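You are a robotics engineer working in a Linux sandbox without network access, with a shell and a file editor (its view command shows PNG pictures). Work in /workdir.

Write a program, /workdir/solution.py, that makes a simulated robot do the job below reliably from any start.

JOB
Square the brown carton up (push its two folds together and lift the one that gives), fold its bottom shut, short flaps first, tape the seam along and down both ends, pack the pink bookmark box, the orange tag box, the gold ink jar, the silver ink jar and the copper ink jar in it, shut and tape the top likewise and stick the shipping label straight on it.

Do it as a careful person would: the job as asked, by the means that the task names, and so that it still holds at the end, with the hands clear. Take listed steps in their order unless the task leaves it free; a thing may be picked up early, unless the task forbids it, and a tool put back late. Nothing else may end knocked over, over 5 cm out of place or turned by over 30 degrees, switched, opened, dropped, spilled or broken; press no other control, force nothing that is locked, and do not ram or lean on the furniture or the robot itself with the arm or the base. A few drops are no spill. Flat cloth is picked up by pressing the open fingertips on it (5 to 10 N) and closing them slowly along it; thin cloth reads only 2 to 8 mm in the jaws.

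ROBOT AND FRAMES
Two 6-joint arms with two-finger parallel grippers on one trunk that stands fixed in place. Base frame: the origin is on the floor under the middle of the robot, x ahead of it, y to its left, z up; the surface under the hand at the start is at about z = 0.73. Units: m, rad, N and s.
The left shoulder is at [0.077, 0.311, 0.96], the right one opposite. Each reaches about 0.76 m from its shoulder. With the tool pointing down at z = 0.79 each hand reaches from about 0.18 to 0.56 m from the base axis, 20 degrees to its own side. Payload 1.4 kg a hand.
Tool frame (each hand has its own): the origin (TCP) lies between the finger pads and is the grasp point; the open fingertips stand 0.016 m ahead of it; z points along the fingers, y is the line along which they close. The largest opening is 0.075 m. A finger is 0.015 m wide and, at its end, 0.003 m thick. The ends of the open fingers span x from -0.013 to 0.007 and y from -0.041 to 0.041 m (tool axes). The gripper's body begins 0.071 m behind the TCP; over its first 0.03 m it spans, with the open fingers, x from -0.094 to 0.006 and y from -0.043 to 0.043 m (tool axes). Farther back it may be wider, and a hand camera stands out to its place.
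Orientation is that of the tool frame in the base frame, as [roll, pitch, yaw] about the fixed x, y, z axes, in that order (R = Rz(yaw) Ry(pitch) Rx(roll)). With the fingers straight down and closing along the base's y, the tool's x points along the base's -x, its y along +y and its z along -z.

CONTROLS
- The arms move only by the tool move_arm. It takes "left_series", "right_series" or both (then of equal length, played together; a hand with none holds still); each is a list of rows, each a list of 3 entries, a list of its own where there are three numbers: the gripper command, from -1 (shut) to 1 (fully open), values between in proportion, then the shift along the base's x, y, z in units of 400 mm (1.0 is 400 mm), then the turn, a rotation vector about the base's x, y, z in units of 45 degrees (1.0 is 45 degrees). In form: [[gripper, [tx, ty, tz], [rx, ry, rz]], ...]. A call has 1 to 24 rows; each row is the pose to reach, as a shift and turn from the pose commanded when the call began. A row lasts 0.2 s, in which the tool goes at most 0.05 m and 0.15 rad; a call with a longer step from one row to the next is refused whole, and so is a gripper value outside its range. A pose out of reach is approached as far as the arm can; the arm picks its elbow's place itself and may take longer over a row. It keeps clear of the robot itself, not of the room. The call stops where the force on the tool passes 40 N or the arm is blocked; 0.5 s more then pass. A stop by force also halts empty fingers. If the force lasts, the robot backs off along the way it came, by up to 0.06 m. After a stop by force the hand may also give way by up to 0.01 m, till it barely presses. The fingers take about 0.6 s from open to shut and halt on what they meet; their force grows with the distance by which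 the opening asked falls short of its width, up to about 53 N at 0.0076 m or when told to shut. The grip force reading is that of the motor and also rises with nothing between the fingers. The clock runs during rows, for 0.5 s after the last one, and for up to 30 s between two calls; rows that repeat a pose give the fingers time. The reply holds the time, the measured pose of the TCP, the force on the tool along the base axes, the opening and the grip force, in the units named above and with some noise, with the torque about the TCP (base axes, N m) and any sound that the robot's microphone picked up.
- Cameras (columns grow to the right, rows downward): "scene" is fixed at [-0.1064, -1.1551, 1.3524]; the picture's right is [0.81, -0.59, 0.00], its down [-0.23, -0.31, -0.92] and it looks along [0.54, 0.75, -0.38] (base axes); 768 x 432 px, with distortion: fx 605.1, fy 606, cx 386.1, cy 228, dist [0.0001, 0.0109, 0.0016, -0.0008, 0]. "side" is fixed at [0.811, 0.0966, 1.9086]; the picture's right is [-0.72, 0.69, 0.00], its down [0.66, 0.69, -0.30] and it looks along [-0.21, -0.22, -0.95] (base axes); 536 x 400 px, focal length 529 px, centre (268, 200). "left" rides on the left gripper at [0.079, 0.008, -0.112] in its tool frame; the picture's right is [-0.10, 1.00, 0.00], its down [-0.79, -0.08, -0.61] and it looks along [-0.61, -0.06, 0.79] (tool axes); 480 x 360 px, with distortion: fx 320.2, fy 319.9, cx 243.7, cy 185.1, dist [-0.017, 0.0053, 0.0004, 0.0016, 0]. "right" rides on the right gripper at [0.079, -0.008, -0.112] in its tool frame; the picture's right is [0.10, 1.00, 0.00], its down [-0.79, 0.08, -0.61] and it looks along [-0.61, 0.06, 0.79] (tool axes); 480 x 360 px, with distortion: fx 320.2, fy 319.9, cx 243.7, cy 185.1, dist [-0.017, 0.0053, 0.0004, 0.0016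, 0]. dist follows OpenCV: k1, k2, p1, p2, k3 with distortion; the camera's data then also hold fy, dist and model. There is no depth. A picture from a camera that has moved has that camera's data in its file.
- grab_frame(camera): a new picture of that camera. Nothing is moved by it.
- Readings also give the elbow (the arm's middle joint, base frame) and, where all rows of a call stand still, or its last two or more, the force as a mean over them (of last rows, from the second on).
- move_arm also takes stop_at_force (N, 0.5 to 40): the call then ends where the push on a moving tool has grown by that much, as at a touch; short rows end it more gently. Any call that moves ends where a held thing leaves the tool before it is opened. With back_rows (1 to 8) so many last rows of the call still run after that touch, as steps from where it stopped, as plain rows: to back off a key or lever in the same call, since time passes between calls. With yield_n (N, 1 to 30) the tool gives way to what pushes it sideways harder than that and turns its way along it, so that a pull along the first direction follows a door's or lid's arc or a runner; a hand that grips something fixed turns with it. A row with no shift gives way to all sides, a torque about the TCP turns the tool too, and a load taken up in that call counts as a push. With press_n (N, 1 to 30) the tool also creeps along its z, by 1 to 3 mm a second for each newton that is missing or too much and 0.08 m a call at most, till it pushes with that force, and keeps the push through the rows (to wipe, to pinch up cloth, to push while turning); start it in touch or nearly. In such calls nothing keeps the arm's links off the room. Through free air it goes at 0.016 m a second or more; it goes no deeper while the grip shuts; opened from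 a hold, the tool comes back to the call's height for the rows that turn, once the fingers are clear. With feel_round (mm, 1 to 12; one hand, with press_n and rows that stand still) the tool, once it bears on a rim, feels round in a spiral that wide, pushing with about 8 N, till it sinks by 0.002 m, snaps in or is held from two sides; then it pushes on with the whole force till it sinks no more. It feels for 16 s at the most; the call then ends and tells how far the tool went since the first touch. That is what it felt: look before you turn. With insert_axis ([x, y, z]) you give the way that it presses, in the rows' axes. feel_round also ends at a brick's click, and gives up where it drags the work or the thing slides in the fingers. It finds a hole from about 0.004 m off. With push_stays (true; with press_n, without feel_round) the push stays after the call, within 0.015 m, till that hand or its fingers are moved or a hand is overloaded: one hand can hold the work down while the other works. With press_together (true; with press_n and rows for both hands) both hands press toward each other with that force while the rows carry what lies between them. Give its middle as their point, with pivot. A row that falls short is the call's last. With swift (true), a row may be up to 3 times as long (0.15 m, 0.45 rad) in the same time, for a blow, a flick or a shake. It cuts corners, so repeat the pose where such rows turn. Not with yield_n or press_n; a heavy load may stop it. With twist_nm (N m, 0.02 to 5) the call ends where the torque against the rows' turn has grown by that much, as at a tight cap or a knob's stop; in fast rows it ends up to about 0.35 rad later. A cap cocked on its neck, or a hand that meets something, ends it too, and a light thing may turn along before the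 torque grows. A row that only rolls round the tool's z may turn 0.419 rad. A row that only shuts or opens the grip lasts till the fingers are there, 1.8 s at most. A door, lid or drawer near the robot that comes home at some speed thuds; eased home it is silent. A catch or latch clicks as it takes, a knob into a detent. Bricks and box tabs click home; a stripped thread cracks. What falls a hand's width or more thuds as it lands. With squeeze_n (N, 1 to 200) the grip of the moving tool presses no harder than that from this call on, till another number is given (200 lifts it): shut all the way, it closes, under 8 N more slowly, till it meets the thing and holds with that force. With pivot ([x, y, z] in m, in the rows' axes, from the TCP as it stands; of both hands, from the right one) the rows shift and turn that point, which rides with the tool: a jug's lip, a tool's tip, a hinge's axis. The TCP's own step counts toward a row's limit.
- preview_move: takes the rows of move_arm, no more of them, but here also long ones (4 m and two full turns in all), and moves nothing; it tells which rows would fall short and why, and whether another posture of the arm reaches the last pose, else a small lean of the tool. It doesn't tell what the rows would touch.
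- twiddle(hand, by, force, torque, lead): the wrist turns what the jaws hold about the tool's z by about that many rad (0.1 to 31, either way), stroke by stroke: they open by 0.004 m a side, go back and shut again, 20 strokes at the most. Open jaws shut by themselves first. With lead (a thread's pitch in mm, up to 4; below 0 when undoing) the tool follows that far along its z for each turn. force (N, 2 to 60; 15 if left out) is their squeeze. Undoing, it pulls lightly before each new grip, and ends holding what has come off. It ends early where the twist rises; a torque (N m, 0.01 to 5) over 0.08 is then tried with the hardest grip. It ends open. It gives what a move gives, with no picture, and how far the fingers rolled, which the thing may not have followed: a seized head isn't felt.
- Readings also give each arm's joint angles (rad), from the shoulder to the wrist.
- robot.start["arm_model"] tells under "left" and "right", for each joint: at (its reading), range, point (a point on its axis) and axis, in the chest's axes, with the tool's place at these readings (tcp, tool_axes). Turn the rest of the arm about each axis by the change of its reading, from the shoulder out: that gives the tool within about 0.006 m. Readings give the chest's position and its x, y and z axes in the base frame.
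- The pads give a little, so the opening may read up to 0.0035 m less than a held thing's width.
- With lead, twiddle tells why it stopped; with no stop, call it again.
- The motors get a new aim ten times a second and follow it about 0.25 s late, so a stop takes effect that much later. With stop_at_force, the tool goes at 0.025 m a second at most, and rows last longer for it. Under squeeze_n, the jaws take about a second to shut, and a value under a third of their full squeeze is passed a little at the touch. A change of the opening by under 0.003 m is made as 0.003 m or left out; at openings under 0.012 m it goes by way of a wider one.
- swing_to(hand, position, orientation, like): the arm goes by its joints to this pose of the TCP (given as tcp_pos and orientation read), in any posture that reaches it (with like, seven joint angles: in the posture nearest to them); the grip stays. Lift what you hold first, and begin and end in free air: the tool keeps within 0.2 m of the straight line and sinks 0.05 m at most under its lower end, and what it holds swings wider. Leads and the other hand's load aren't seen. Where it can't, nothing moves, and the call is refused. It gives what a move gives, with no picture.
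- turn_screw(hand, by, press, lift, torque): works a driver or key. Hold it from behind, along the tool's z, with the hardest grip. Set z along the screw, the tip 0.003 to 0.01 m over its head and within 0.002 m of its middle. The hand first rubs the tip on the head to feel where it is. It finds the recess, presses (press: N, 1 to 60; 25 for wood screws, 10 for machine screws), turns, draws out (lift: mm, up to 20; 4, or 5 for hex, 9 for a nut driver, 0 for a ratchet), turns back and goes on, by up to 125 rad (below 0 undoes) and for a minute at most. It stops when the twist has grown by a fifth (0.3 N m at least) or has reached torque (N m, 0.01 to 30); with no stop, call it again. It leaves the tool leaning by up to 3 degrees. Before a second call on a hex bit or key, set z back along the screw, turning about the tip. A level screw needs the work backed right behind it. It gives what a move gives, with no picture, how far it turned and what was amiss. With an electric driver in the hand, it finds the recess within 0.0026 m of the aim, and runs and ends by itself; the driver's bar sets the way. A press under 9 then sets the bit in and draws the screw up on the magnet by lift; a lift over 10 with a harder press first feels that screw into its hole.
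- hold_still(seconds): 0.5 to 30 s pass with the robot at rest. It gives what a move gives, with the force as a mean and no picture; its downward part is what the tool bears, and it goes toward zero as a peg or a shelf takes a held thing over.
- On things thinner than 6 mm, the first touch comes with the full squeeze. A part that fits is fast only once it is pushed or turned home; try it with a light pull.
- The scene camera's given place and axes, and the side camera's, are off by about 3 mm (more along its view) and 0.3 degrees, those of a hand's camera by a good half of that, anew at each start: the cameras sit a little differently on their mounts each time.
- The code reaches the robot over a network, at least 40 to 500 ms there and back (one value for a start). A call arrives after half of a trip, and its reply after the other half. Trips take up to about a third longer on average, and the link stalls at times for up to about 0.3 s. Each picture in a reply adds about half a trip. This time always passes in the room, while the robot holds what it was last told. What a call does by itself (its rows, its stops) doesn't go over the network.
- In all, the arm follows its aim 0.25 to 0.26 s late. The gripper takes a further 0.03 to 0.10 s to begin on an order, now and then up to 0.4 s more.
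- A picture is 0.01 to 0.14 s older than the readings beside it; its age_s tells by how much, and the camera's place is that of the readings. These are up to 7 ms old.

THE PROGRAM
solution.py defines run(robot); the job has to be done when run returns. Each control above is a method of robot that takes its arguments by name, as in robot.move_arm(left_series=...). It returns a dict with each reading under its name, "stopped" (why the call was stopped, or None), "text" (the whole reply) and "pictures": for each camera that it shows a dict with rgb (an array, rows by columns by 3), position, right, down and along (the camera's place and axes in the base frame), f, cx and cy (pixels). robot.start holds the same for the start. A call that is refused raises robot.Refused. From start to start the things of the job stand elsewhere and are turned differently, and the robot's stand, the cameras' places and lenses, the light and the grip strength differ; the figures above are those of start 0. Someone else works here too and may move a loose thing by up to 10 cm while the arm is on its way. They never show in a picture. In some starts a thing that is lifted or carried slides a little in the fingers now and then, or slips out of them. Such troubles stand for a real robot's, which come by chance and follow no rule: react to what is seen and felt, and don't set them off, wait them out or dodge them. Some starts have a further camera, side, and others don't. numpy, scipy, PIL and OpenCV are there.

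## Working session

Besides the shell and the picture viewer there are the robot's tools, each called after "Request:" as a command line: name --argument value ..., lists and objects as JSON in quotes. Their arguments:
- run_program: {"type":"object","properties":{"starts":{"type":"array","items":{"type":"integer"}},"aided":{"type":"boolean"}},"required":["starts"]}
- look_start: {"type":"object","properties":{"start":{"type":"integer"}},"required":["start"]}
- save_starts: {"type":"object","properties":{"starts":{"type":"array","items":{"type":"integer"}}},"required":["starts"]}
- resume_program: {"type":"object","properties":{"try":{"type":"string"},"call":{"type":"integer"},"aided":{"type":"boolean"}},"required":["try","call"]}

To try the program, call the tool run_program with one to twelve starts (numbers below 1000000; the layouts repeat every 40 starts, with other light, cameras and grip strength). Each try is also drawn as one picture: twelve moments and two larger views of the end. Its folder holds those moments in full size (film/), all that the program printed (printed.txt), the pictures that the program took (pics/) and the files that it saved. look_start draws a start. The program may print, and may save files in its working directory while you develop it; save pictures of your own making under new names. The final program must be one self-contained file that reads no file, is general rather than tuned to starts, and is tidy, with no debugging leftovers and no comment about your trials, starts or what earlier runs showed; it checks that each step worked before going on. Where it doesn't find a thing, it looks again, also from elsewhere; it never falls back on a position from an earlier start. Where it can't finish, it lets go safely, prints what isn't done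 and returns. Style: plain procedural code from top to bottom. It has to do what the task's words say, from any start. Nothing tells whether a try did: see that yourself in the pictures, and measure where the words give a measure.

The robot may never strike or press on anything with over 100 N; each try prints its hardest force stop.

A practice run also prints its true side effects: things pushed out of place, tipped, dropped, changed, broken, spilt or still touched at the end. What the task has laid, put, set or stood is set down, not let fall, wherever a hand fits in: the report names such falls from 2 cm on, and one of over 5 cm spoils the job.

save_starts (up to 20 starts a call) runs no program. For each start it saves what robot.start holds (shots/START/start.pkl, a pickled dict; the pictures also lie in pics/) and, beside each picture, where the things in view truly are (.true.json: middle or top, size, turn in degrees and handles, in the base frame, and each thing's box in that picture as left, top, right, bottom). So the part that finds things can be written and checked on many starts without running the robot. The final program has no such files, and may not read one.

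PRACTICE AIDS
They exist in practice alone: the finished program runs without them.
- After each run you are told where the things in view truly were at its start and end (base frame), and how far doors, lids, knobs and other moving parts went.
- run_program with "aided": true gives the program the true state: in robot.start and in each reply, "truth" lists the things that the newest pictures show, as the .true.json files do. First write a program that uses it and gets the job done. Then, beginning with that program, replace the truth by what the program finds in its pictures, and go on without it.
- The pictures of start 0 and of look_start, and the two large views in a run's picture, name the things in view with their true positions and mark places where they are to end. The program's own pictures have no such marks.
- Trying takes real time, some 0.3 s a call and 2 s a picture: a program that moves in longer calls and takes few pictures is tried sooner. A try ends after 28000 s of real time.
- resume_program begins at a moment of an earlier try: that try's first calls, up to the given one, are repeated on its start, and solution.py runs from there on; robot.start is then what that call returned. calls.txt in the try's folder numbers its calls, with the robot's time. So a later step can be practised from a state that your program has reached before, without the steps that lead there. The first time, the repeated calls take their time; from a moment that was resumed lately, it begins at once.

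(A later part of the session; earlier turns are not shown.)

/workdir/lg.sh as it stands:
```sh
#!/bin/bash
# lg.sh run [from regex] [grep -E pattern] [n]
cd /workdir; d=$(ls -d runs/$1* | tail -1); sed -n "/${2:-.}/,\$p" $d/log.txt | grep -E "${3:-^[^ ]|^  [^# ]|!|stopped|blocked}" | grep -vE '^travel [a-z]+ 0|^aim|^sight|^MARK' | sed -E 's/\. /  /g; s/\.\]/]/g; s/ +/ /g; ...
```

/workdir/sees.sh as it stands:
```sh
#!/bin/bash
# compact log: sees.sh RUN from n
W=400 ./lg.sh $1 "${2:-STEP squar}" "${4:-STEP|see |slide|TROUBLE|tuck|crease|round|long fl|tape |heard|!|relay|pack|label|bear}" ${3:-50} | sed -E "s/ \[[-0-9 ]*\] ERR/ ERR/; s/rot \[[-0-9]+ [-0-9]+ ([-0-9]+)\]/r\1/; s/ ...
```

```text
truly, at the end (base frame, m): pink bookmark box middle [0.407, 0.099, 0.746], turned -105.0 degrees; brown carton inside top [0.369, -0.112, 0.808], turned -105.0 degrees; orange tag box middle [0.477, 0.118, 0.75], turned -104.0 degrees; gold ink jar middle [0.58, 0.115, 0.754], turned -106.0 degrees; silver ink jar middle [0.564, 0.056, 0.754], turned -105.0 degrees; copper ink jar middle [0.546, -0.009, 0.754], turned -105.0 degrees; shipping label middle [0.691, 0.084, 0.805], turned -95.0 degrees; brown carton right wall middle [0.363, -0.303, 0.734], turned to 2.0 degrees (shut 90.0, open 0.0); brown carton right top flap middle [0.445, -0.325, 0.734], turned to -0.0 degrees (shut 90.0, open 0.0); red tape gun middle [0.493, -0.532, 0.759], turned 17.0 degrees; brown carton back wall middle [0.372, -0.269, 0.741], turned to 178.0 degrees (shut 90.0, open 0.0); brown carton back top flap middle [0.458, -0.292, 0.741], turned to 0.0 degrees (shut 90.0, open 0.0); brown carton right bottom flap middle [0.281, -0.28, 0.734], turned to -0.0 degrees (shut 90.0, open 0.0); brown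 carton back bottom flap middle [0.287, -0.246, 0.741], turned to 0.0 degrees (shut 90.0, open 0.0); order tray middle [0.482, 0.074, 0.735], turned -105.0 degrees; orange t-shirt middle [0.701, 0.403, 0.766], its own corners (two of the hem, then the upper outer ends) [[0.705, 0.324, 0.735], [0.697, 0.396, 0.735], [0.799, 0.453, 0.735], [0.624, 0.349, 0.735]], the middle of its top edge [0.723, 0.487, 0.739], 21% lying open
truly, parts that move: brown carton left bottom flap turns from 90 (shut) to 0 (open) degrees: 0 at the start, 0 to 0 on the way, 0 at the end; brown carton front bottom flap turns from 90 (shut) to 0 (open) degrees: 0 at the start, 0 to 0.1 on the way, 0 at the end; brown carton left wall turns from 90 (shut) to 0 (open) degrees: 2 at the start, 2 to 2.1 on the way, 2 at the end; brown carton back bottom flap turns from 90 (shut) to 0 (open) degrees: 0 at the start, 0 to 0 on the way, 0 at the end; brown carton right bottom flap turns from 90 (shut) to 0 (open) degrees: -0 at the start, -0 to -0 on the way, -0 at the end; brown carton back wall turns from 90 (shut) to 0 (open) degrees: 178 at the start, 177.9 to 178 on the way, 178 at the end; brown carton left top flap turns from 90 (shut) to 0 (open) degrees: 0 at the start, 0 to 0 on the way, 0 at the end; brown carton front top flap turns from 90 (shut) to 0 (open) degrees: 0 at the start, 0 to 0 on the way, 0 at the end
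While squaring the carton up: the fold does not give.
While squaring the carton up: the fold does not give.
While squaring the carton up: the fold does not give.
Not done: squaring the carton up; standing it on its top; shutting and taping the bottom; turning the carton over; packing the pink bookmark box; packing the orange tag box; packing the gold ink jar; packing the silver ink jar; packing the copper ink jar; shutting and taping the top; taking the label; laying the label on; rubbing the label on; putting the tape gun back.

start 204: the program ran to its end; ended at 1047 s after 557 calls; force stops 0; side effects: none; picture: runs/098_start204/film.png
truly, at the start (base frame, m): brown carton middle [0.41, -0.155, 0.732], turned -90.0 degrees; pink bookmark box middle [0.335, 0.105, 0.746], turned -90.0 degrees; brown carton inside top [0.365, -0.155, 0.808], turned -90.0 degrees; orange tag box middle [0.42, 0.105, 0.75], turned -90.0 degrees; gold ink jar middle [0.498, 0.169, 0.754], turned -90.0 degrees; silver ink jar middle [0.498, 0.105, 0.754], turned -90.0 degrees; copper ink jar middle [0.498, 0.041, 0.754], turned -90.0 degrees; shipping label middle [0.627, 0.04, 0.805], turned -90.0 degrees; brown carton front bottom flap middle [0.321, -0.155, 0.732], turned to 0.0 degrees (shut 90.0, open 0.0); brown carton back bottom flap middle [0.321, -0.305, 0.741], turned to 0.0 degrees (shut 90.0, open 0.0); brown carton back wall middle [0.41, -0.305, 0.741], turned to 178.0 degrees (shut 90.0, open 0.0); brown carton left bottom flap middle [0.325, -0.12, 0.738], turned to 0.0 degrees (shut 90.0, open 0.0); brown carton left wall middle [0.41, -0.12, 0.738], turned to 2.0 degrees (shut 90.0, open 0.0); brown carton front top flap middle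 [0.499, -0.155, 0.732], turned to 0.0 degrees (shut 90.0, open 0.0); brown carton back top flap middle [0.499, -0.305, 0.741], turned to 0.0 degrees (shut 90.0, open 0.0); brown carton left top flap middle [0.495, -0.12, 0.738], turned to 0.0 degrees (shut 90.0, open 0.0)
truly, at the end (base frame, m): brown carton middle [0.484, -0.144, 0.782], turned -43.0 degrees; pink bookmark box middle [0.467, -0.184, 0.749], turned 137.0 degrees; brown carton inside top [0.432, -0.2, 0.738], turned -43.0 degrees; orange tag box middle [0.443, -0.252, 0.753], turned 136.0 degrees; gold ink jar middle [0.508, -0.231, 0.781], turned 145.0 degrees; silver ink jar middle [0.498, 0.105, 0.754], turned -90.0 degrees; copper ink jar middle [0.498, 0.041, 0.754], turned -90.0 degrees; shipping label middle [0.627, 0.04, 0.805], turned -90.0 degrees; brown carton back top flap middle [0.38, -0.258, 0.871], turned to -0.3 degrees (shut 90.0, open 0.0); brown carton right top flap middle [0.514, -0.277, 0.867], turned to -0.0 degrees (shut 90.0, open 0.0); brown carton back wall middle [0.38, -0.258, 0.782], turned to 90.8 degrees (shut 90.0, open 0.0); red tape gun middle [0.424, -0.601, 0.759], turned 44.0 degrees; brown carton right wall middle [0.514, -0.277, 0.782], turned to 89.2 degrees (shut 90.0, open 0.0); brown carton left top flap middle [0.35, -0.124, 0.867], turned to -1.4 degrees (shut 90.0, open 0.0); brown carton back bottom flap middle [0.407, -0.23, 0.732], turned to 90.0 degrees (shut 90.0, open 0.0); brown carton front top flap middle [0.483, -0.145, 0.871], turned to 1.4 degrees (shut 90.0, open 0.0)
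truly, parts that move: brown carton front bottom flap turns from 90 (shut) to 0 (open) degrees: 0 at the start, -0.1 to 90.3 on the way, 90.1 at the end; brown carton back bottom flap turns from 90 (shut) to 0 (open) degrees: 0 at the start, -0.5 to 90.3 on the way, 90 at the end; brown carton back wall turns from 90 (shut) to 0 (open) degrees: 178 at the start, 45 to 178 on the way, 90.8 at the end; brown carton left bottom flap turns from 90 (shut) to 0 (open) degrees: 0 at the start, 0 to 96.6 on the way, 89.8 at the end; brown carton left wall turns from 90 (shut) to 0 (open) degrees: 2 at the start, 2 to 135 on the way, 89.2 at the end; brown carton front top flap turns from 90 (shut) to 0 (open) degrees: 0 at the start, -2.1 to 2.9 on the way, 1.4 at the end; brown carton back top flap turns from 90 (shut) to 0 (open) degrees: 0 at the start, -0.7 to 0.9 on the way, -0.3 at the end; brown carton left top flap turns from 90 (shut) to 0 (open) degrees: 0 at the start, -4.6 to 0 on the way, -1.4 at the end
While squaring the carton up: the carton was moved.
While packing the silver ink jar: the silver ink jar was moved.
While packing the silver ink jar: the silver ink jar is out of reach.
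While packing the silver ink jar: the silver ink jar is out of reach.
Not done: packing the silver ink jar; packing the copper ink jar; shutting and taping the top; taking the label; laying the label on; rubbing the label on; putting the tape gun back.

start 205: the program ran to its end; ended at 331 s after 178 calls; force stops 1, the hardest at 40 N; side effects: order tray was pushed out of place; picture: runs/098_start205/film.png
truly, at the start (base frame, m): brown carton middle [0.422, -0.149, 0.732], turned -81.0 degrees; pink bookmark box middle [0.39, 0.114, 0.746], turned -92.0 degrees; brown carton inside top [0.378, -0.156, 0.808], turned -81.0 degrees; orange tag box middle [0.475, 0.111, 0.75], turned -92.0 degrees; gold ink jar middle [0.555, 0.172, 0.754], turned -92.0 degrees; silver ink jar middle [0.553, 0.108, 0.754], turned -92.0 degrees; copper ink jar middle [0.55, 0.044, 0.754], turned -92.0 degrees; shipping label middle [0.677, 0.04, 0.805], turned -90.0 degrees; brown carton left bottom flap middle [0.332, -0.128, 0.738], turned to 0.0 degrees (shut 90.0, open 0.0); brown carton front bottom flap middle [0.334, -0.163, 0.732], turned to 0.0 degrees (shut 90.0, open 0.0); brown carton left wall middle [0.416, -0.114, 0.738], turned to 2.0 degrees (shut 90.0, open 0.0); brown carton back bottom flap middle [0.359, -0.311, 0.741], turned to 0.0 degrees (shut 90.0, open 0.0); brown carton left top flap middle [0.5, -0.101, 0.738], turned to 0.0 degrees (shut 90.0, open 0.0); brown carton front top flap middle [0.51, -0.135, 0.732], turned to 0.0 degrees (shut 90.0, open 0.0); brown carton back wall middle [0.446, -0.297, 0.741], turned to 178.0 degrees (shut 90.0, open 0.0); brown carton right bottom flap middle [0.368, -0.345, 0.734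], turned to -0.0 degrees (shut 90.0, open 0.0)
truly, at the end (base frame, m): pink bookmark box middle [0.452, 0.14, 0.746], turned -104.0 degrees; brown carton inside top [0.349, -0.045, 0.808], turned -101.0 degrees; orange tag box middle [0.521, 0.131, 0.75], turned -103.0 degrees; gold ink jar middle [0.612, 0.176, 0.754], turned -103.0 degrees; silver ink jar middle [0.598, 0.113, 0.754], turned -103.0 degrees; copper ink jar middle [0.583, 0.051, 0.754], turned -103.0 degrees; shipping label middle [0.677, 0.04, 0.805], turned -90.0 degrees; red tape gun middle [0.53, -0.526, 0.759], turned 0.0 degrees; brown carton right top flap middle [0.44, -0.252, 0.734], turned to -0.0 degrees (shut 90.0, open 0.0); brown carton right wall middle [0.356, -0.236, 0.734], turned to 2.0 degrees (shut 90.0, open 0.0); brown carton back top flap middle [0.45, -0.219, 0.741], turned to 0.2 degrees (shut 90.0, open 0.0); brown carton back wall middle [0.363, -0.201, 0.741], turned to 178.0 degrees (shut 90.0, open 0.0); brown carton right bottom flap middle [0.273, -0.219, 0.734], turned to -0.1 degrees (shut 90.0, open 0.0); brown carton back bottom flap middle [0.276, -0.184, 0.741], turned to 0.2 degrees (shut 90.0, open 0.0); order tray middle [0.517, 0.134, 0.735], turned -103.0 degrees; orange t-shirt middle [0.701, 0.353, 0.766], its own corners (two of the hem, then the upper outer ends) [[0.705, 0.274, 0.735], [0.697, 0.346, 0.735], [0.799, 0.403, 0.735], [0.624, 0.299, 0.735]], the middle of its top edge [0.723, 0.437, 0.739], 21% lying open
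truly, parts that move: brown carton left bottom flap turns from 90 (shut) to 0 (open) degrees: 0 at the start, -0.3 to 0 on the way, -0.3 at the end; brown carton front bottom flap turns from 90 (shut) to 0 (open) degrees: 0 at the start, 0 to 0.2 on the way, 0.1 at the end; brown carton left wall turns from 90 (shut) to 0 (open) degrees: 2 at the start, 2 to 2 on the way, 2 at the end; brown carton back bottom flap turns from 90 (shut) to 0 (open) degrees: 0 at the start, 0 to 0.2 on the way, 0.2 at the end; brown carton left top flap turns from 90 (shut) to 0 (open) degrees: 0 at the start, -0.1 to 0 on the way, -0.1 at the end; brown carton front top flap turns from 90 (shut) to 0 (open) degrees: 0 at the start, 0 to 0.1 on the way, 0.1 at the end; brown carton back wall turns from 90 (shut) to 0 (open) degrees: 178 at the start, 178 to 178 on the way, 178 at the end; brown carton right bottom flap turns from 90 (shut) to 0 (open) degrees: -0 at the start, -0.1 to -0 on the way, -0.1 at the end
While squaring the carton up: the carton is not as it should be.
While squaring the carton up: the hands cannot clasp the carton.
While squaring the carton up: the hands cannot clasp the carton.
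Not done: squaring the carton up; standing it on its top; shutting and taping the bottom; turning the carton over; packing the pink bookmark box; packing the orange tag box; packing the gold ink jar; packing the silver ink jar; packing the copper ink jar; shutting and taping the top; taking the label; laying the label on; rubbing the label on; putting the tape gun back.

start 206: the program ran to its end; ended at 463 s after 217 calls; force stops 0; side effects: none; picture: runs/098_start206/film.png
truly, at the start (base frame, m): pink bookmark box middle [0.33, 0.063, 0.746], turned -89.0 degrees; brown carton inside top [0.351, -0.214, 0.808], turned -59.0 degrees; orange tag box middle [0.414, 0.065, 0.75], turned -89.0 degrees; gold ink jar middle [0.491, 0.131, 0.754], turned -89.0 degrees; silver ink jar middle [0.492, 0.067, 0.754], turned -89.0 degrees; copper ink jar middle [0.494, 0.003, 0.754], turned -89.0 degrees; shipping label middle [0.602, -0.019, 0.805], turned -83.0 degrees; brown carton back wall middle [0.466, -0.32, 0.741], turned to 178.0 degrees (shut 90.0, open 0.0); brown carton back bottom flap middle [0.39, -0.366, 0.741], turned to 0.0 degrees (shut 90.0, open 0.0); brown carton front bottom flap middle [0.313, -0.237, 0.732], turned to 0.0 degrees (shut 90.0, open 0.0); brown carton left wall middle [0.371, -0.161, 0.738], turned to 2.0 degrees (shut 90.0, open 0.0); brown carton left bottom flap middle [0.298, -0.205, 0.738], turned to 0.0 degrees (shut 90.0, open 0.0); brown carton right bottom flap middle [0.411, -0.394, 0.734], turned to -0.0 degrees (shut 90.0, open 0.0); brown carton back top flap middle [0.542, -0.274, 0.741], turned to 0.0 degrees (shut 90.0, open 0.0); brown carton front top flap middle [0.465, -0.146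, 0.732], turned to 0.0 degrees (shut 90.0, open 0.0); brown carton left top flap middle [0.444, -0.118, 0.738], turned to 0.0 degrees (shut 90.0, open 0.0)
truly, at the end (base frame, m): brown carton middle [0.5, -0.164, 0.856], turned 134.0 degrees; pink bookmark box middle [0.325, 0.076, 0.746], turned -89.0 degrees; brown carton inside top [0.445, -0.217, 0.901], turned 134.0 degrees; orange tag box middle [0.414, 0.072, 0.75], turned -88.0 degrees; gold ink jar middle [0.49, 0.138, 0.754], turned -89.0 degrees; silver ink jar middle [0.492, 0.074, 0.754], turned -89.0 degrees; copper ink jar middle [0.493, 0.01, 0.754], turned -89.0 degrees; shipping label middle [0.602, -0.019, 0.805], turned -83.0 degrees; brown carton back bottom flap middle [0.368, -0.243, 0.945], turned to -1.1 degrees (shut 90.0, open 0.0); brown carton left bottom flap middle [0.511, -0.285, 0.941], turned to 0.0 degrees (shut 90.0, open 0.0); brown carton back wall middle [0.368, -0.243, 0.856], turned to 103.5 degrees (shut 90.0, open 0.0); brown carton left wall middle [0.511, -0.285, 0.856], turned to 76.5 degrees (shut 90.0, open 0.0); brown carton back top flap middle [0.368, -0.243, 0.768], turned to -0.2 degrees (shut 90.0, open 0.0); brown carton front bottom flap middle [0.5, -0.165, 0.945], turned to 1.2 degrees (shut 90.0, open 0.0); brown carton left top flap middle [0.511, -0.285, 0.772], turned to 0.0 degrees (shut 90.0, open 0.0); brown carton right bottom flap middle [0.357, -0.122, 0.941], turned to -0.4 degrees (shut 90.0, open 0.0)
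truly, parts that move: brown carton back wall turns from 90 (shut) to 0 (open) degrees: 178 at the start, 45 to 178 on the way, 103.5 at the end; brown carton back bottom flap turns from 90 (shut) to 0 (open) degrees: 0 at the start, -1.1 to 0 on the way, -1.1 at the end; brown carton front bottom flap turns from 90 (shut) to 0 (open) degrees: 0 at the start, 0 to 1.2 on the way, 1.2 at the end; brown carton left wall turns from 90 (shut) to 0 (open) degrees: 2 at the start, 2 to 135 on the way, 76.5 at the end; brown carton left bottom flap turns from 90 (shut) to 0 (open) degrees: 0 at the start, 0 to 0 on the way, 0 at the end; brown carton right bottom flap turns from 90 (shut) to 0 (open) degrees: -0 at the start, -3.4 to -0 on the way, -0.4 at the end; brown carton back top flap turns from 90 (shut) to 0 (open) degrees: 0 at the start, -0.2 to 0 on the way, -0.2 at the end; brown carton front top flap turns from 90 (shut) to 0 (open) degrees: 0 at the start, 0 to 0.3 on the way, 0.3 at the end
While standing it on its top: the fingers missed the flap.
While standing it on its top: the fingers missed the flap.
While shutting and taping the bottom: the right arm was stopped on its way.
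While shutting and taping the bottom: a pose is out of the right arm's reach.
While shutting and taping the bottom: a pose is out of the right arm's reach.
Not done: shutting and taping the bottom; turning the carton over; packing the pink bookmark box; packing the orange tag box; packing the gold ink jar; packing the silver ink jar; packing the copper ink jar; shutting and taping the top; taking the label; laying the label on; rubbing the label on; putting the tape gun back.

start 207: the program ran to its end; ended at 292 s after 124 calls; force stops 2, the hardest at 40 N; side effects: none; picture: runs/098_start207/film.png
truly, at the start (base frame, m): pink bookmark box middle [0.335, 0.105, 0.746], turned -90.0 degrees; brown carton inside top [0.42, -0.142, 0.808], turned -102.0 degrees; orange tag box middle [0.42, 0.105, 0.75], turned -90.0 degrees; gold ink jar middle [0.498, 0.169, 0.754], turned -90.0 degrees; silver ink jar middle [0.498, 0.105, 0.754], turned -90.0 degrees; copper ink jar middle [0.498, 0.041, 0.754], turned -90.0 degrees; shipping label middle [0.627, 0.04, 0.805], turned -90.0 degrees; brown carton front bottom flap middle [0.377, -0.133, 0.732], turned to 0.0 degrees (shut 90.0, open 0.0); brown carton left bottom flap middle [0.388, -0.099, 0.738], turned to 0.0 degrees (shut 90.0, open 0.0); brown carton back bottom flap middle [0.347, -0.28, 0.741], turned to 0.0 degrees (shut 90.0, open 0.0); brown carton left wall middle [0.471, -0.116, 0.738], turned to 2.0 degrees (shut 90.0, open 0.0); brown carton back wall middle [0.434, -0.298, 0.741], turned to 178.0 degrees (shut 90.0, open 0.0); brown carton right bottom flap middle [0.344, -0.315, 0.734], turned to -0.0 degrees (shut 90.0, open 0.0); brown carton right wall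 middle [0.427, -0.332, 0.734], turned to 2.0 degrees (shut 90.0, open 0.0); brown carton left top flap middle [0.554, -0.133, 0.738], turned to 0.0 degrees (shut 90.0, open 0.0); brown carton front top flap middle [0.551, -0.169, 0.732], turned to 0.0 degrees (shut 90.0, open 0.0)
truly, at the end (base frame, m): brown carton middle [0.422, -0.214, 0.732], turned -61.0 degrees; pink bookmark box middle [0.335, 0.105, 0.746], turned -90.0 degrees; brown carton inside top [0.383, -0.236, 0.808], turned -61.0 degrees; orange tag box middle [0.42, 0.105, 0.75], turned -90.0 degrees; gold ink jar middle [0.498, 0.169, 0.754], turned -90.0 degrees; silver ink jar middle [0.498, 0.105, 0.754], turned -90.0 degrees; copper ink jar middle [0.498, 0.041, 0.754], turned -90.0 degrees; shipping label middle [0.627, 0.04, 0.805], turned -90.0 degrees; brown carton back bottom flap middle [0.393, -0.346, 0.846], turned to 0.0 degrees (shut 90.0, open 0.0); brown carton right bottom flap middle [0.425, -0.397, 0.788], turned to -0.0 degrees (shut 90.0, open 0.0); brown carton back wall middle [0.471, -0.303, 0.846], turned to 132.6 degrees (shut 90.0, open 0.0); brown carton right wall middle [0.5, -0.357, 0.788], turned to 47.4 degrees (shut 90.0, open 0.0); brown carton back top flap middle [0.549, -0.261, 0.846], turned to 0.0 degrees (shut 90.0, open 0.0); red tape gun middle [0.48, -0.55, 0.759], turned 10.0 degrees; brown carton left bottom flap middle [0.319, -0.202, 0.79], turned to 0.0 degrees (shut 90.0, open 0.0); brown carton front bottom flap middle [0.344, -0.257, 0.732], turned to 0.2 degrees (shut 90.0, open 0.0)
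truly, parts that move: brown carton front bottom flap turns from 90 (shut) to 0 (open) degrees: 0 at the start, 0 to 0.2 on the way, 0.2 at the end; brown carton left bottom flap turns from 90 (shut) to 0 (open) degrees: 0 at the start, 0 to 0 on the way, 0 at the end; brown carton back bottom flap turns from 90 (shut) to 0 (open) degrees: 0 at the start, 0 to 0 on the way, 0 at the end; brown carton left wall turns from 90 (shut) to 0 (open) degrees: 2 at the start, 2 to 99.8 on the way, 47.4 at the end; brown carton back wall turns from 90 (shut) to 0 (open) degrees: 178 at the start, 88.8 to 178 on the way, 132.6 at the end; brown carton right bottom flap turns from 90 (shut) to 0 (open) degrees: -0 at the start, -0 to -0 on the way, -0 at the end; brown carton right wall turns from 90 (shut) to 0 (open) degrees: 2 at the start, 2 to 99.7 on the way, 47.4 at the end; brown carton left top flap turns from 90 (shut) to 0 (open) degrees: 0 at the start, 0 to 3.9 on the way, 1.4 at the end
While squaring the carton up: the carton does not stay square.
While squaring the carton up: a pose is out of the right arm's reach.
While squaring the carton up: a pose is out of the right arm's reach.
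Not done: squaring the carton up; standing it on its top; shutting and taping the bottom; turning the carton over; packing the pink bookmark box; packing the orange tag box; packing the gold ink jar; packing the silver ink jar; packing the copper ink jar; shutting and taping the top; taking the label; laying the label on; rubbing the label on; putting the tape gun back.

start 209: the program ran to its end; ended at 1870 s after 940 calls; force stops 0; side effects: none; picture: runs/098_start209/film.png
truly, at the start (base frame, m): brown carton middle [0.491, -0.144, 0.732], turned -88.0 degrees; pink bookmark box middle [0.393, 0.133, 0.746], turned -88.0 degrees; brown carton inside top [0.446, -0.146, 0.808], turned -88.0 degrees; orange tag box middle [0.478, 0.136, 0.75], turned -88.0 degrees; gold ink jar middle [0.554, 0.203, 0.754], turned -88.0 degrees; silver ink jar middle [0.556, 0.139, 0.754], turned -88.0 degrees; copper ink jar middle [0.558, 0.075, 0.754], turned -88.0 degrees; shipping label middle [0.649, 0.086, 0.805], turned -90.0 degrees; brown carton left bottom flap middle [0.404, -0.113, 0.738], turned to 0.0 degrees (shut 90.0, open 0.0); brown carton front bottom flap middle [0.402, -0.148, 0.732], turned to 0.0 degrees (shut 90.0, open 0.0); brown carton left wall middle [0.489, -0.109, 0.738], turned to 2.0 degrees (shut 90.0, open 0.0); brown carton back bottom flap middle [0.408, -0.298, 0.741], turned to 0.0 degrees (shut 90.0, open 0.0); brown carton right bottom flap middle [0.413, -0.333, 0.734], turned to -0.0 degrees (shut 90.0, open 0.0); brown carton left top flap middle [0.574, -0.106, 0.738], turned to 0.0 degrees (shut 90.0, open 0.0); brown carton back wall middle [0.497, -0.294, 0.741], turned to 178.0 degrees (shut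 90.0, open 0.0); brown carton front top flap middle [0.579, -0.141, 0.732], turned to 0.0 degrees (shut 90.0, open 0.0)
truly, at the end (base frame, m): pink bookmark box middle [0.485, -0.188, 0.749], turned -38.0 degrees; brown carton inside top [0.449, -0.207, 0.738], turned -40.0 degrees; orange tag box middle [0.456, -0.251, 0.753], turned 138.0 degrees; copper ink jar middle [0.483, -0.273, 0.789], turned -166.0 degrees; shipping label middle [0.467, -0.193, 0.835], turned -131.0 degrees; brown carton back top flap middle [0.423, -0.236, 0.833], turned to 90.1 degrees (shut 90.0, open 0.0); brown carton back wall middle [0.399, -0.265, 0.782], turned to 89.8 degrees (shut 90.0, open 0.0); brown carton right top flap middle [0.505, -0.254, 0.829], turned to 89.9 degrees (shut 90.0, open 0.0); red tape gun middle [0.511, -0.53, 0.759], turned 15.0 degrees; brown carton right wall middle [0.534, -0.279, 0.782], turned to 90.2 degrees (shut 90.0, open 0.0); brown carton left top flap middle [0.392, -0.159, 0.828], turned to 91.7 degrees (shut 90.0, open 0.0); brown carton front top flap middle [0.474, -0.177, 0.833], turned to 90.3 degrees (shut 90.0, open 0.0); brown carton back bottom flap middle [0.423, -0.236, 0.732], turned to 90.0 degrees (shut 90.0, open 0.0); order tray middle [0.473, 0.136, 0.735], turned -88.0 degrees; brown carton left wall middle [0.363, -0.135, 0.782], turned to 90.2 degrees (shut 90.0, open 0.0); brown carton left bottom flap middle [0.392, -0.159, 0.735], turned to 89.7 degrees (shut 90.0, open 0.0)
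truly, parts that move: brown carton left bottom flap turns from 90 (shut) to 0 (open) degrees: 0 at the start, -2.1 to 102.1 on the way, 89.7 at the end; brown carton front bottom flap turns from 90 (shut) to 0 (open) degrees: 0 at the start, 0 to 90.4 on the way, 90 at the end; brown carton left wall turns from 90 (shut) to 0 (open) degrees: 2 at the start, 2 to 135 on the way, 90.2 at the end; brown carton back bottom flap turns from 90 (shut) to 0 (open) degrees: 0 at the start, -6.6 to 90.3 on the way, 90 at the end; brown carton right bottom flap turns from 90 (shut) to 0 (open) degrees: -0 at the start, -3.9 to 172 on the way, 89.7 at the end; brown carton left top flap turns from 90 (shut) to 0 (open) degrees: 0 at the start, -4 to 172 on the way, 91.7 at the end; brown carton back wall turns from 90 (shut) to 0 (open) degrees: 178 at the start, 45 to 178 on the way, 89.8 at the end; brown carton front top flap turns from 90 (shut) to 0 (open) degrees: 0 at the start, -2.2 to 90.3 on the way, 90.3 at the end
While shutting and taping the bottom: the long flaps do not go down.
The carton is packed, taped and labelled.

start 211: the program ran to its end; ended at 1002 s after 486 calls; force stops 0; side effects: none; picture: runs/098_start211/film.png
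truly, at the start (base frame, m): pink bookmark box middle [0.289, 0.049, 0.746], turned -93.0 degrees; brown carton inside top [0.28, -0.253, 0.808], turned -78.0 degrees; orange tag box middle [0.374, 0.044, 0.75], turned -93.0 degrees; gold ink jar middle [0.455, 0.103, 0.754], turned -93.0 degrees; silver ink jar middle [0.452, 0.039, 0.754], turned -93.0 degrees; copper ink jar middle [0.448, -0.025, 0.754], turned -93.0 degrees; shipping label middle [0.566, -0.001, 0.805], turned -104.0 degrees; brown carton left wall middle [0.317, -0.21, 0.738], turned to 2.0 degrees (shut 90.0, open 0.0); brown carton left top flap middle [0.4, -0.192, 0.738], turned to 0.0 degrees (shut 90.0, open 0.0); brown carton front top flap middle [0.411, -0.226, 0.732], turned to 0.0 degrees (shut 90.0, open 0.0); brown carton left bottom flap middle [0.234, -0.227, 0.738], turned to 0.0 degrees (shut 90.0, open 0.0); brown carton front bottom flap middle [0.237, -0.263, 0.732], turned to 0.0 degrees (shut 90.0, open 0.0); brown carton back wall middle [0.355, -0.391, 0.741], turned to 178.0 degrees (shut 90.0, open 0.0); brown carton back top flap middle [0.442, -0.373, 0.741], turned to 0.0 degrees (shut 90.0, open 0.0); brown carton right wall middle [0.362, -0.425, 0.734], turned to 2.0 degrees (shut 90.0, open 0.0); brown carton back bottom flap middle [0.268, -0.409, 0.741], turned to 0.0 degrees (shut 90.0, open 0.0)
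truly, at the end (base frame, m): brown carton middle [0.508, -0.157, 0.856], turned 136.0 degrees; pink bookmark box middle [0.289, 0.049, 0.746], turned -93.0 degrees; brown carton inside top [0.454, -0.211, 0.901], turned 136.0 degrees; orange tag box middle [0.369, 0.06, 0.75], turned -94.0 degrees; gold ink jar middle [0.455, 0.103, 0.754], turned -93.0 degrees; silver ink jar middle [0.452, 0.039, 0.754], turned -93.0 degrees; copper ink jar middle [0.448, -0.025, 0.754], turned -93.0 degrees; shipping label middle [0.566, -0.001, 0.805], turned -104.0 degrees; brown carton back wall middle [0.401, -0.267, 0.856], turned to 90.0 degrees (shut 90.0, open 0.0); brown carton back bottom flap middle [0.427, -0.239, 0.907], turned to 90.1 degrees (shut 90.0, open 0.0); brown carton left bottom flap middle [0.507, -0.263, 0.903], turned to 89.8 degrees (shut 90.0, open 0.0); brown carton left wall middle [0.534, -0.29, 0.856], turned to 90.0 degrees (shut 90.0, open 0.0); brown carton back top flap middle [0.401, -0.267, 0.768], turned to 0.1 degrees (shut 90.0, open 0.0); red tape gun middle [0.44, -0.586, 0.759], turned 44.0 degrees; brown carton right bottom flap middle [0.402, -0.16, 0.901], turned to 92.8 degrees (shut 90.0, open 0.0); brown carton front bottom flap middle [0.481, -0.184, 0.907], turned to 90.1 degrees (shut 90.0, open 0.0)
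truly, parts that move: brown carton left wall turns from 90 (shut) to 0 (open) degrees: 2 at the start, 2 to 135 on the way, 90 at the end; brown carton left top flap turns from 90 (shut) to 0 (open) degrees: 0 at the start, 0 to 0 on the way, 0 at the end; brown carton front top flap turns from 90 (shut) to 0 (open) degrees: 0 at the start, 0 to 3.3 on the way, 0.9 at the end; brown carton left bottom flap turns from 90 (shut) to 0 (open) degrees: 0 at the start, -1.5 to 103.4 on the way, 89.8 at the end; brown carton front bottom flap turns from 90 (shut) to 0 (open) degrees: 0 at the start, 0 to 90.3 on the way, 90.1 at the end; brown carton back wall turns from 90 (shut) to 0 (open) degrees: 178 at the start, 45 to 178 on the way, 90 at the end; brown carton back top flap turns from 90 (shut) to 0 (open) degrees: 0 at the start, -0.6 to 0.7 on the way, 0.1 at the end; brown carton right wall turns from 90 (shut) to 0 (open) degrees: 2 at the start, 2 to 135 on the way, 90 at the end
While shutting and taping the bottom: the long flaps do not go down.
While shutting and taping the bottom: the tape does not run down both ends.
While shutting and taping the bottom: the tape does not run down both ends.
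Not done: shutting and taping the bottom; turning the carton over; packing the pink bookmark box; packing the orange tag box; packing the gold ink jar; packing the silver ink jar; packing the copper ink jar; shutting and taping the top; taking the label; laying the label on; rubbing the label on; putting the tape gun back.

start 212: the program ran to its end; ended at 476 s after 228 calls; force stops 1, the hardest at 40 N; side effects: none; picture: runs/098_start212/film.png
truly, at the start (base frame, m): brown carton middle [0.498, -0.062, 0.732], turned -77.0 degrees; pink bookmark box middle [0.433, 0.177, 0.746], turned -86.0 degrees; brown carton inside top [0.454, -0.072, 0.808], turned -77.0 degrees; orange tag box middle [0.518, 0.183, 0.75], turned -86.0 degrees; gold ink jar middle [0.592, 0.252, 0.754], turned -86.0 degrees; silver ink jar middle [0.596, 0.188, 0.754], turned -86.0 degrees; copper ink jar middle [0.6, 0.124, 0.754], turned -86.0 degrees; shipping label middle [0.707, 0.145, 0.805], turned -105.0 degrees; brown carton left bottom flap middle [0.407, -0.047, 0.738], turned to 0.0 degrees (shut 90.0, open 0.0); brown carton front bottom flap middle [0.411, -0.082, 0.732], turned to 0.0 degrees (shut 90.0, open 0.0); brown carton left wall middle [0.49, -0.028, 0.738], turned to 2.0 degrees (shut 90.0, open 0.0); brown carton back bottom flap middle [0.445, -0.228, 0.741], turned to 0.0 degrees (shut 90.0, open 0.0); brown carton right bottom flap middle [0.457, -0.261, 0.734], turned to -0.0 degrees (shut 90.0, open 0.0); brown carton back wall middle [0.532, -0.208, 0.741], turned to 178.0 degrees (shut 90.0, open 0.0); brown carton left top flap middle [0.573, -0.008, 0.738], turned to 0.0 degrees (shut 90.0, open 0.0); brown carton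 front top flap middle [0.584, -0.042, 0.732], turned to 0.0 degrees (shut 90.0, open 0.0)
truly, at the end (base frame, m): brown carton middle [0.51, -0.139, 0.856], turned 136.0 degrees; pink bookmark box middle [0.433, 0.177, 0.746], turned -86.0 degrees; brown carton inside top [0.456, -0.194, 0.901], turned 136.0 degrees; orange tag box middle [0.518, 0.183, 0.75], turned -86.0 degrees; gold ink jar middle [0.592, 0.252, 0.754], turned -86.0 degrees; silver ink jar middle [0.596, 0.188, 0.754], turned -86.0 degrees; shipping label middle [0.707, 0.145, 0.805], turned -105.0 degrees; brown carton back bottom flap middle [0.391, -0.238, 0.945], turned to -1.4 degrees (shut 90.0, open 0.0); brown carton back wall middle [0.391, -0.237, 0.856], turned to 96.6 degrees (shut 90.0, open 0.0); brown carton left bottom flap middle [0.531, -0.266, 0.941], turned to -0.7 degrees (shut 90.0, open 0.0); brown carton left wall middle [0.531, -0.266, 0.856], turned to 83.4 degrees (shut 90.0, open 0.0); red tape gun middle [0.424, -0.577, 0.759], turned 45.0 degrees; brown carton back top flap middle [0.392, -0.236, 0.768], turned to 1.2 degrees (shut 90.0, open 0.0); brown carton right bottom flap middle [0.381, -0.123, 0.937], turned to 26.7 degrees (shut 90.0, open 0.0); brown carton front bottom flap middle [0.51, -0.139, 0.945], turned to 0.1 degrees (shut 90.0, open 0.0); brown carton left top flap middle [0.531, -0.266, 0.772], turned to -0.0 degrees (shut 90.0, open 0.0)
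truly, parts that move: brown carton left bottom flap turns from 90 (shut) to 0 (open) degrees: 0 at the start, -3.3 to 0 on the way, -0.7 at the end; brown carton front bottom flap turns from 90 (shut) to 0 (open) degrees: 0 at the start, 0 to 0.1 on the way, 0.1 at the end; brown carton left wall turns from 90 (shut) to 0 (open) degrees: 2 at the start, 2 to 135 on the way, 83.4 at the end; brown carton back bottom flap turns from 90 (shut) to 0 (open) degrees: 0 at the start, -2.7 to 0.6 on the way, -1.4 at the end; brown carton right bottom flap turns from 90 (shut) to 0 (open) degrees: -0 at the start, -2.3 to 55.2 on the way, 26.7 at the end; brown carton back wall turns from 90 (shut) to 0 (open) degrees: 178 at the start, 45 to 178 on the way, 96.6 at the end; brown carton left top flap turns from 90 (shut) to 0 (open) degrees: 0 at the start, 0 to 0 on the way, -0 at the end; brown carton front top flap turns from 90 (shut) to 0 (open) degrees: 0 at the start, -1 to 7 on the way, 1.6 at the end
While shutting and taping the bottom: the flap does not fold.
While shutting and taping the bottom: the fingers missed the flap.
While shutting and taping the bottom: the fingers missed the flap.
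Not done: shutting and taping the bottom; turning the carton over; packing the pink bookmark box; packing the orange tag box; packing the gold ink jar; packing the silver ink jar; packing the copper ink jar; shutting and taping the top; taking the label; laying the label on; rubbing the label on; putting the tape gun back.

start 213: the program ran to its end; ended at 440 s after 216 calls; force stops 0; side effects: none; picture: runs/098_start213/film.png
truly, at the start (base frame, m): pink bookmark box middle [0.331, 0.064, 0.746], turned -90.0 degrees; brown carton inside top [0.341, -0.18, 0.808], turned -96.0 degrees; orange tag box middle [0.416, 0.065, 0.75], turned -90.0 degrees; gold ink jar middle [0.494, 0.13, 0.754], turned -90.0 degrees; silver ink jar middle [0.494, 0.066, 0.754], turned -90.0 degrees; copper ink jar middle [0.495, 0.002, 0.754], turned -90.0 degrees; shipping label middle [0.622, -0.008, 0.805], turned -106.0 degrees; brown carton left wall middle [0.389, -0.15, 0.738], turned to 2.0 degrees (shut 90.0, open 0.0); brown carton front bottom flap middle [0.297, -0.176, 0.732], turned to 0.0 degrees (shut 90.0, open 0.0); brown carton left bottom flap middle [0.305, -0.141, 0.738], turned to 0.0 degrees (shut 90.0, open 0.0); brown carton back wall middle [0.37, -0.334, 0.741], turned to 178.0 degrees (shut 90.0, open 0.0); brown carton left top flap middle [0.474, -0.159, 0.738], turned to 0.0 degrees (shut 90.0, open 0.0); brown carton front top flap middle [0.474, -0.194, 0.732], turned to 0.0 degrees (shut 90.0, open 0.0); brown carton back bottom flap middle [0.282, -0.325, 0.741], turned to 0.0 degrees (shut 90.0, open 0.0); brown carton back top flap middle [0.459, -0.343, 0.741], turned to 0.0 degrees (shut 90.0, open 0.0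); brown carton right wall middle [0.366, -0.369, 0.734], turned to 2.0 degrees (shut 90.0, open 0.0)
truly, at the end (base frame, m): brown carton middle [0.41, -0.208, 0.732], turned -53.0 degrees; pink bookmark box middle [0.329, 0.068, 0.746], turned -90.0 degrees; brown carton inside top [0.375, -0.235, 0.808], turned -53.0 degrees; orange tag box middle [0.415, 0.068, 0.75], turned -91.0 degrees; gold ink jar middle [0.494, 0.13, 0.754], turned -90.0 degrees; silver ink jar middle [0.494, 0.066, 0.754], turned -90.0 degrees; shipping label middle [0.622, -0.008, 0.805], turned -106.0 degrees; brown carton back bottom flap middle [0.373, -0.306, 0.876], turned to -1.1 degrees (shut 90.0, open 0.0); brown carton right bottom flap middle [0.427, -0.371, 0.802], turned to -1.2 degrees (shut 90.0, open 0.0); brown carton back wall middle [0.444, -0.252, 0.875], turned to 111.8 degrees (shut 90.0, open 0.0); brown carton right wall middle [0.495, -0.319, 0.803], turned to 68.2 degrees (shut 90.0, open 0.0); brown carton back top flap middle [0.514, -0.198, 0.875], turned to 0.1 degrees (shut 90.0, open 0.0); brown carton left bottom flap middle [0.292, -0.193, 0.804], turned to 0.0 degrees (shut 90.0, open 0.0); brown carton front bottom flap middle [0.339, -0.262, 0.732], turned to 1.1 degrees (shut 90.0, open 0.0); brown carton right top flap middle [0.562, -0.268, 0.803], turned to -0.0 degrees (shut 90.0, open 0.0); red tape gun middle [0.489, -0.627, 0.759], turned 23.0 degrees
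truly, parts that move: brown carton left wall turns from 90 (shut) to 0 (open) degrees: 2 at the start, 2 to 135 on the way, 68.2 at the end; brown carton front bottom flap turns from 90 (shut) to 0 (open) degrees: 0 at the start, 0 to 1.3 on the way, 1.1 at the end; brown carton left bottom flap turns from 90 (shut) to 0 (open) degrees: 0 at the start, 0 to 0 on the way, 0 at the end; brown carton back wall turns from 90 (shut) to 0 (open) degrees: 178 at the start, 45 to 178 on the way, 111.8 at the end; brown carton left top flap turns from 90 (shut) to 0 (open) degrees: 0 at the start, 0 to 0 on the way, 0 at the end; brown carton front top flap turns from 90 (shut) to 0 (open) degrees: 0 at the start, 0 to 1.2 on the way, 1.2 at the end; brown carton back bottom flap turns from 90 (shut) to 0 (open) degrees: 0 at the start, -1.8 to 0 on the way, -1.1 at the end; brown carton back top flap turns from 90 (shut) to 0 (open) degrees: 0 at the start, 0 to 0.1 on the way, 0.1 at the end
While standing it on its top: the fingers missed the flap.
While standing it on its top: the fingers missed the flap.
While standing it on its top: the carton does not come to stand where it should.
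Not done: standing it on its top; shutting and taping the bottom; turning the carton over; packing the pink bookmark box; packing the orange tag box; packing the gold ink jar; packing the silver ink jar; packing the copper ink jar; shutting and taping the top; taking the label; laying the label on; rubbing the label on; putting the tape gun back.

start 214: the program ran to its end; ended at 1852 s after 878 calls; force stops 0; side effects: none; picture: runs/098_start214/film.png
truly, at the start (base frame, m): brown carton middle [0.469, -0.074, 0.732], turned -90.0 degrees; pink bookmark box middle [0.387, 0.193, 0.746], turned -88.0 degrees; brown carton inside top [0.424, -0.074, 0.808], turned -90.0 degrees; orange tag box middle [0.471, 0.197, 0.75], turned -88.0 degrees; gold ink jar middle [0.547, 0.264, 0.754], turned -88.0 degrees; silver ink jar middle [0.549, 0.2, 0.754], turned -88.0 degrees; copper ink jar middle [0.552, 0.136, 0.754], turned -88.0 degrees; shipping label middle [0.665, 0.121, 0.805], turned -66.0 degrees; brown carton front bottom flap middle [0.38, -0.075, 0.732], turned to 0.0 degrees (shut 90.0, open 0.0); brown carton left bottom flap middle [0.384, -0.039, 0.738], turned to 0.0 degrees (shut 90.0, open 0.0); brown carton back bottom flap middle [0.381, -0.225, 0.741], turned to 0.0 degrees (shut 90.0, open 0.0); brown carton left wall middle [0.469, -0.039, 0.738], turned to 2.0 degrees (shut 90.0, open 0.0); brown carton right bottom flap middle [0.385, -0.26, 0.734], turned to -0.0 degrees (shut 90.0, open 0.0); brown carton back wall middle [0.47, -0.224, 0.741], turned to 178.0 degrees (shut 90.0, open 0.0); brown carton right wall middle [0.47, -0.259, 0.734], turned to 2.0 degrees (shut 90.0, open 0.0); brown carton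 left top flap middle [0.554, -0.038, 0.738], turned to 0.0 degrees (shut 90.0, open 0.0)
truly, at the end (base frame, m): brown carton middle [0.511, -0.154, 0.782], turned -46.0 degrees; pink bookmark box middle [0.501, -0.193, 0.749], turned -44.0 degrees; brown carton inside top [0.456, -0.207, 0.738], turned -46.0 degrees; orange tag box middle [0.471, -0.258, 0.753], turned -47.0 degrees; gold ink jar middle [0.536, -0.25, 0.781], turned 98.0 degrees; silver ink jar middle [0.505, -0.218, 0.781], turned 132.0 degrees; copper ink jar middle [0.487, -0.278, 0.789], turned 83.0 degrees; shipping label middle [0.476, -0.188, 0.835], turned -136.0 degrees; brown carton back top flap middle [0.431, -0.238, 0.833], turned to 90.0 degrees (shut 90.0, open 0.0); brown carton back wall middle [0.404, -0.264, 0.782], turned to 91.9 degrees (shut 90.0, open 0.0); brown carton right top flap middle [0.508, -0.263, 0.829], turned to 89.8 degrees (shut 90.0, open 0.0); red tape gun middle [0.519, -0.431, 0.759], turned 9.0 degrees; brown carton right wall middle [0.535, -0.29, 0.782], turned to 88.1 degrees (shut 90.0, open 0.0); order tray middle [0.466, 0.197, 0.735], turned -88.0 degrees; brown carton front top flap middle [0.483, -0.181, 0.833], turned to 90.2 degrees (shut 90.0, open 0.0); brown carton left top flap middle [0.407, -0.156, 0.827], turned to 92.6 degrees (shut 90.0, open 0.0)
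truly, parts that move: brown carton front bottom flap turns from 90 (shut) to 0 (open) degrees: 0 at the start, 0 to 90.3 on the way, 90 at the end; brown carton left bottom flap turns from 90 (shut) to 0 (open) degrees: 0 at the start, -0.6 to 100 on the way, 89.7 at the end; brown carton back bottom flap turns from 90 (shut) to 0 (open) degrees: 0 at the start, -0.5 to 90.3 on the way, 90 at the end; brown carton left wall turns from 90 (shut) to 0 (open) degrees: 2 at the start, 2 to 135 on the way, 88.1 at the end; brown carton right bottom flap turns from 90 (shut) to 0 (open) degrees: -0 at the start, -3.5 to 172 on the way, 89.7 at the end; brown carton back wall turns from 90 (shut) to 0 (open) degrees: 178 at the start, 45 to 178 on the way, 91.9 at the end; brown carton right wall turns from 90 (shut) to 0 (open) degrees: 2 at the start, 2 to 135 on the way, 88.1 at the end; brown carton left top flap turns from 90 (shut) to 0 (open) degrees: 0 at the start, -4.9 to 172 on the way, 92.6 at the end
While packing the orange tag box: the orange tag box slipped from the fingers.
The carton is packed, taped and labelled.
```

```bash
cd /workdir; for s in 202 205 207; do echo == $s; ./sees.sh 098_start$s "STEP squar" 26 "STEP|see |slide|squar|span|TROUBLE|!|flat"; done
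```

```text
== 202
STEP squaring the carton up 51 149.7
 flat [0.4982 -0.1667 105.4577] 0.94 ERR -3 2 -0
squaring here 24.1 there 0.8 [0.38 -0.2159 75 ]
slide cost 2.2 [0.4982 -0.1667 0.7361] 105 -> [0.38 -0.2159 0.7361] 75 [0.38 -0.2159 75 ] [0.185 0 0 ]
 flat [0.4937 -0.165 105.726 ] 0.94 ERR -8 4 -0
 span -24
 flat [0.4865 -0.1502 102.7233] 0.93 ERR -10 8 -1
squaring here 38.4 there 0.8 [0.38 -0.2159 75 ]
slide cost 3.9 [0.4865 -0.1502 0.7361] 103 -> [0.38 -0.2159 0.7361] 75 [0.38 -0.2159 75 ] [0.185 0 0 ]
 flat [0.4837 -0.1463 102.7456] 0.95 ERR -11 10 0
 span -9
 span -46
 flat [0.4713 -0.1442 94.7956] 0.55 ERR -17 2 -3
 flat [0.4699 -0.1371 94.7418] 0.92 ERR -18 9 -4
squaring here 84.3 there 0.8 [0.38 -0.2159 75 ]
slide cost 32.8 [0.4699 -0.1371 0.7361] 95 -> [0.38 -0.2159 0.7361] 75 [0.38 -0.2159 75 ] [0.185 0 0 ]
 flat [0.4689 -0.1382 94.7657] 0.92 ERR -10 4 -0
 span 5
 span 5
 span 5
 span 5
 flat [0.3815 -0.2136 74.4213] 0.91 ERR -45 -24 -14
squaring here 0.8 there 0.8 [0.38 -0.2159 75 ]
square 0 (0, 15) cost 0.8
 flat [0.3825 -0.2119 74.5421] 0.94 ERR -23 -10 -2
TROUBLE 120 the fold does not give
== 205
STEP squaring the carton up 50 127.9
 flat [0.4273 -0.2253 98.9706] 0.97 ERR -7 -2 -0
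squaring here 10.0 there 0.8 [0.36 -0.2373 80 ]
slide cost 2.0 [0.4273 -0.2253 0.7361] 99 -> [0.36 -0.2373 0.7361] 80 [0.36 -0.2373 80 ] [0.185 0 0 ]
 flat [0.4221 -0.2248 99.2745] 0.96 ERR -12 -2 -0
 span -33
 flat [0.4199 -0.1994 96.5334] 0.94 ERR -12 7 0
squaring here 24.4 there 0.8 [0.36 -0.2373 80 ]
slide cost 2.7 [0.4199 -0.1994 0.7361] 97 -> [0.36 -0.2373 0.7361] 80 [0.36 -0.2373 80 ] [0.185 0 0 ]
 flat [0.4175 -0.1976 96.5421] 0.93 ERR -13 5 2
 span -23
 flat [0.4152 -0.1885 95.3817] 0.9 ERR -14 6 2
squaring here 81.8 there 0.8 [0.36 -0.2373 80 ]
slide cost 15.4 [0.4152 -0.1885 0.7361] 95 -> [0.36 -0.2373 0.7361] 80 [0.36 -0.2373 80 ] [0.185 0 0 ]
 flat [0.4178 -0.1881 95.3045] 0.93 ERR -11 6 2
 span -33
 flat [0.4167 -0.1745 92.2321] 0.93 ERR -12 10 1
squaring here 158.0 there 0.8 [0.36 -0.2373 80 ]
slide cost 32.6 [0.4167 -0.1745 0.7361] 92 -> [0.36 -0.2373 0.7361] 80 [0.36 -0.2373 80 ] [0.185 0 0 ]
 flat [0.4166 -0.1743 92.239 ] 0.94 ERR -11 9 2
 span 4
 span 2
 span -35
 flat [0.3881 -0.1938 84.8137] 0.66 ERR -29 -6 -7
 flat [0.3116 -0.178 69.0398] 0.11 ERR -106 9 -23
 see #108 0 [sc] 0.57 [385 -196 735] yaw 86 open -1 ERR [-19 -12 -1] r-2 open -3 flaps [0 0 0 0 0 0 0 0]
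== 207
STEP squaring the carton up 50 140.2
 flat [0.4431 -0.2309 78.1305] 0.97 ERR -6 -7 -0
squaring here 3.3 there 0.2 [0.36 -0.2367 80 ]
square 30 (0, 0) cost 3.3
 flat [0.4446 -0.228 78.2785] 0.95 ERR -4 -4 -0
 see #77 0 [sc] 0.63 [466 -159 809] yaw 80 open 80 ERR [-2 -2 1] r0 open 1 flaps [0 0 0 0 0 0 0 0]
 see #95 0 [sc, le] 0.73 [441 -263 788] yaw 118 open 46 ERR [-6 -4 -1] r0 open -1 flaps [0 0 0 0 0 0 0 0]
TROUBLE 96 the carton does not stay square
STEP squaring the carton up 102 241.2
 see #105 0 [sc, le] 0.70 [438 -264 788] yaw 118 open 46 ERR [-8 -6 -1] r-1 open -1 flaps [0 0 0 0 0 1 0 0]
square 0 (0, 30) cost 1.6
TROUBLE 107 a pose is out of the right arms reach
STEP squaring the carton up 113 266.3
 see #116 0 [sc, le] 0.71 [438 -265 788] yaw 118 open 46 ERR [-9 -6 -1] r-1 open -1 flaps [0 0 0 0 0 1 0 0]
square 0 (0, 30) cost 1.6
TROUBLE 118 a pose is out of the right arms reach
```

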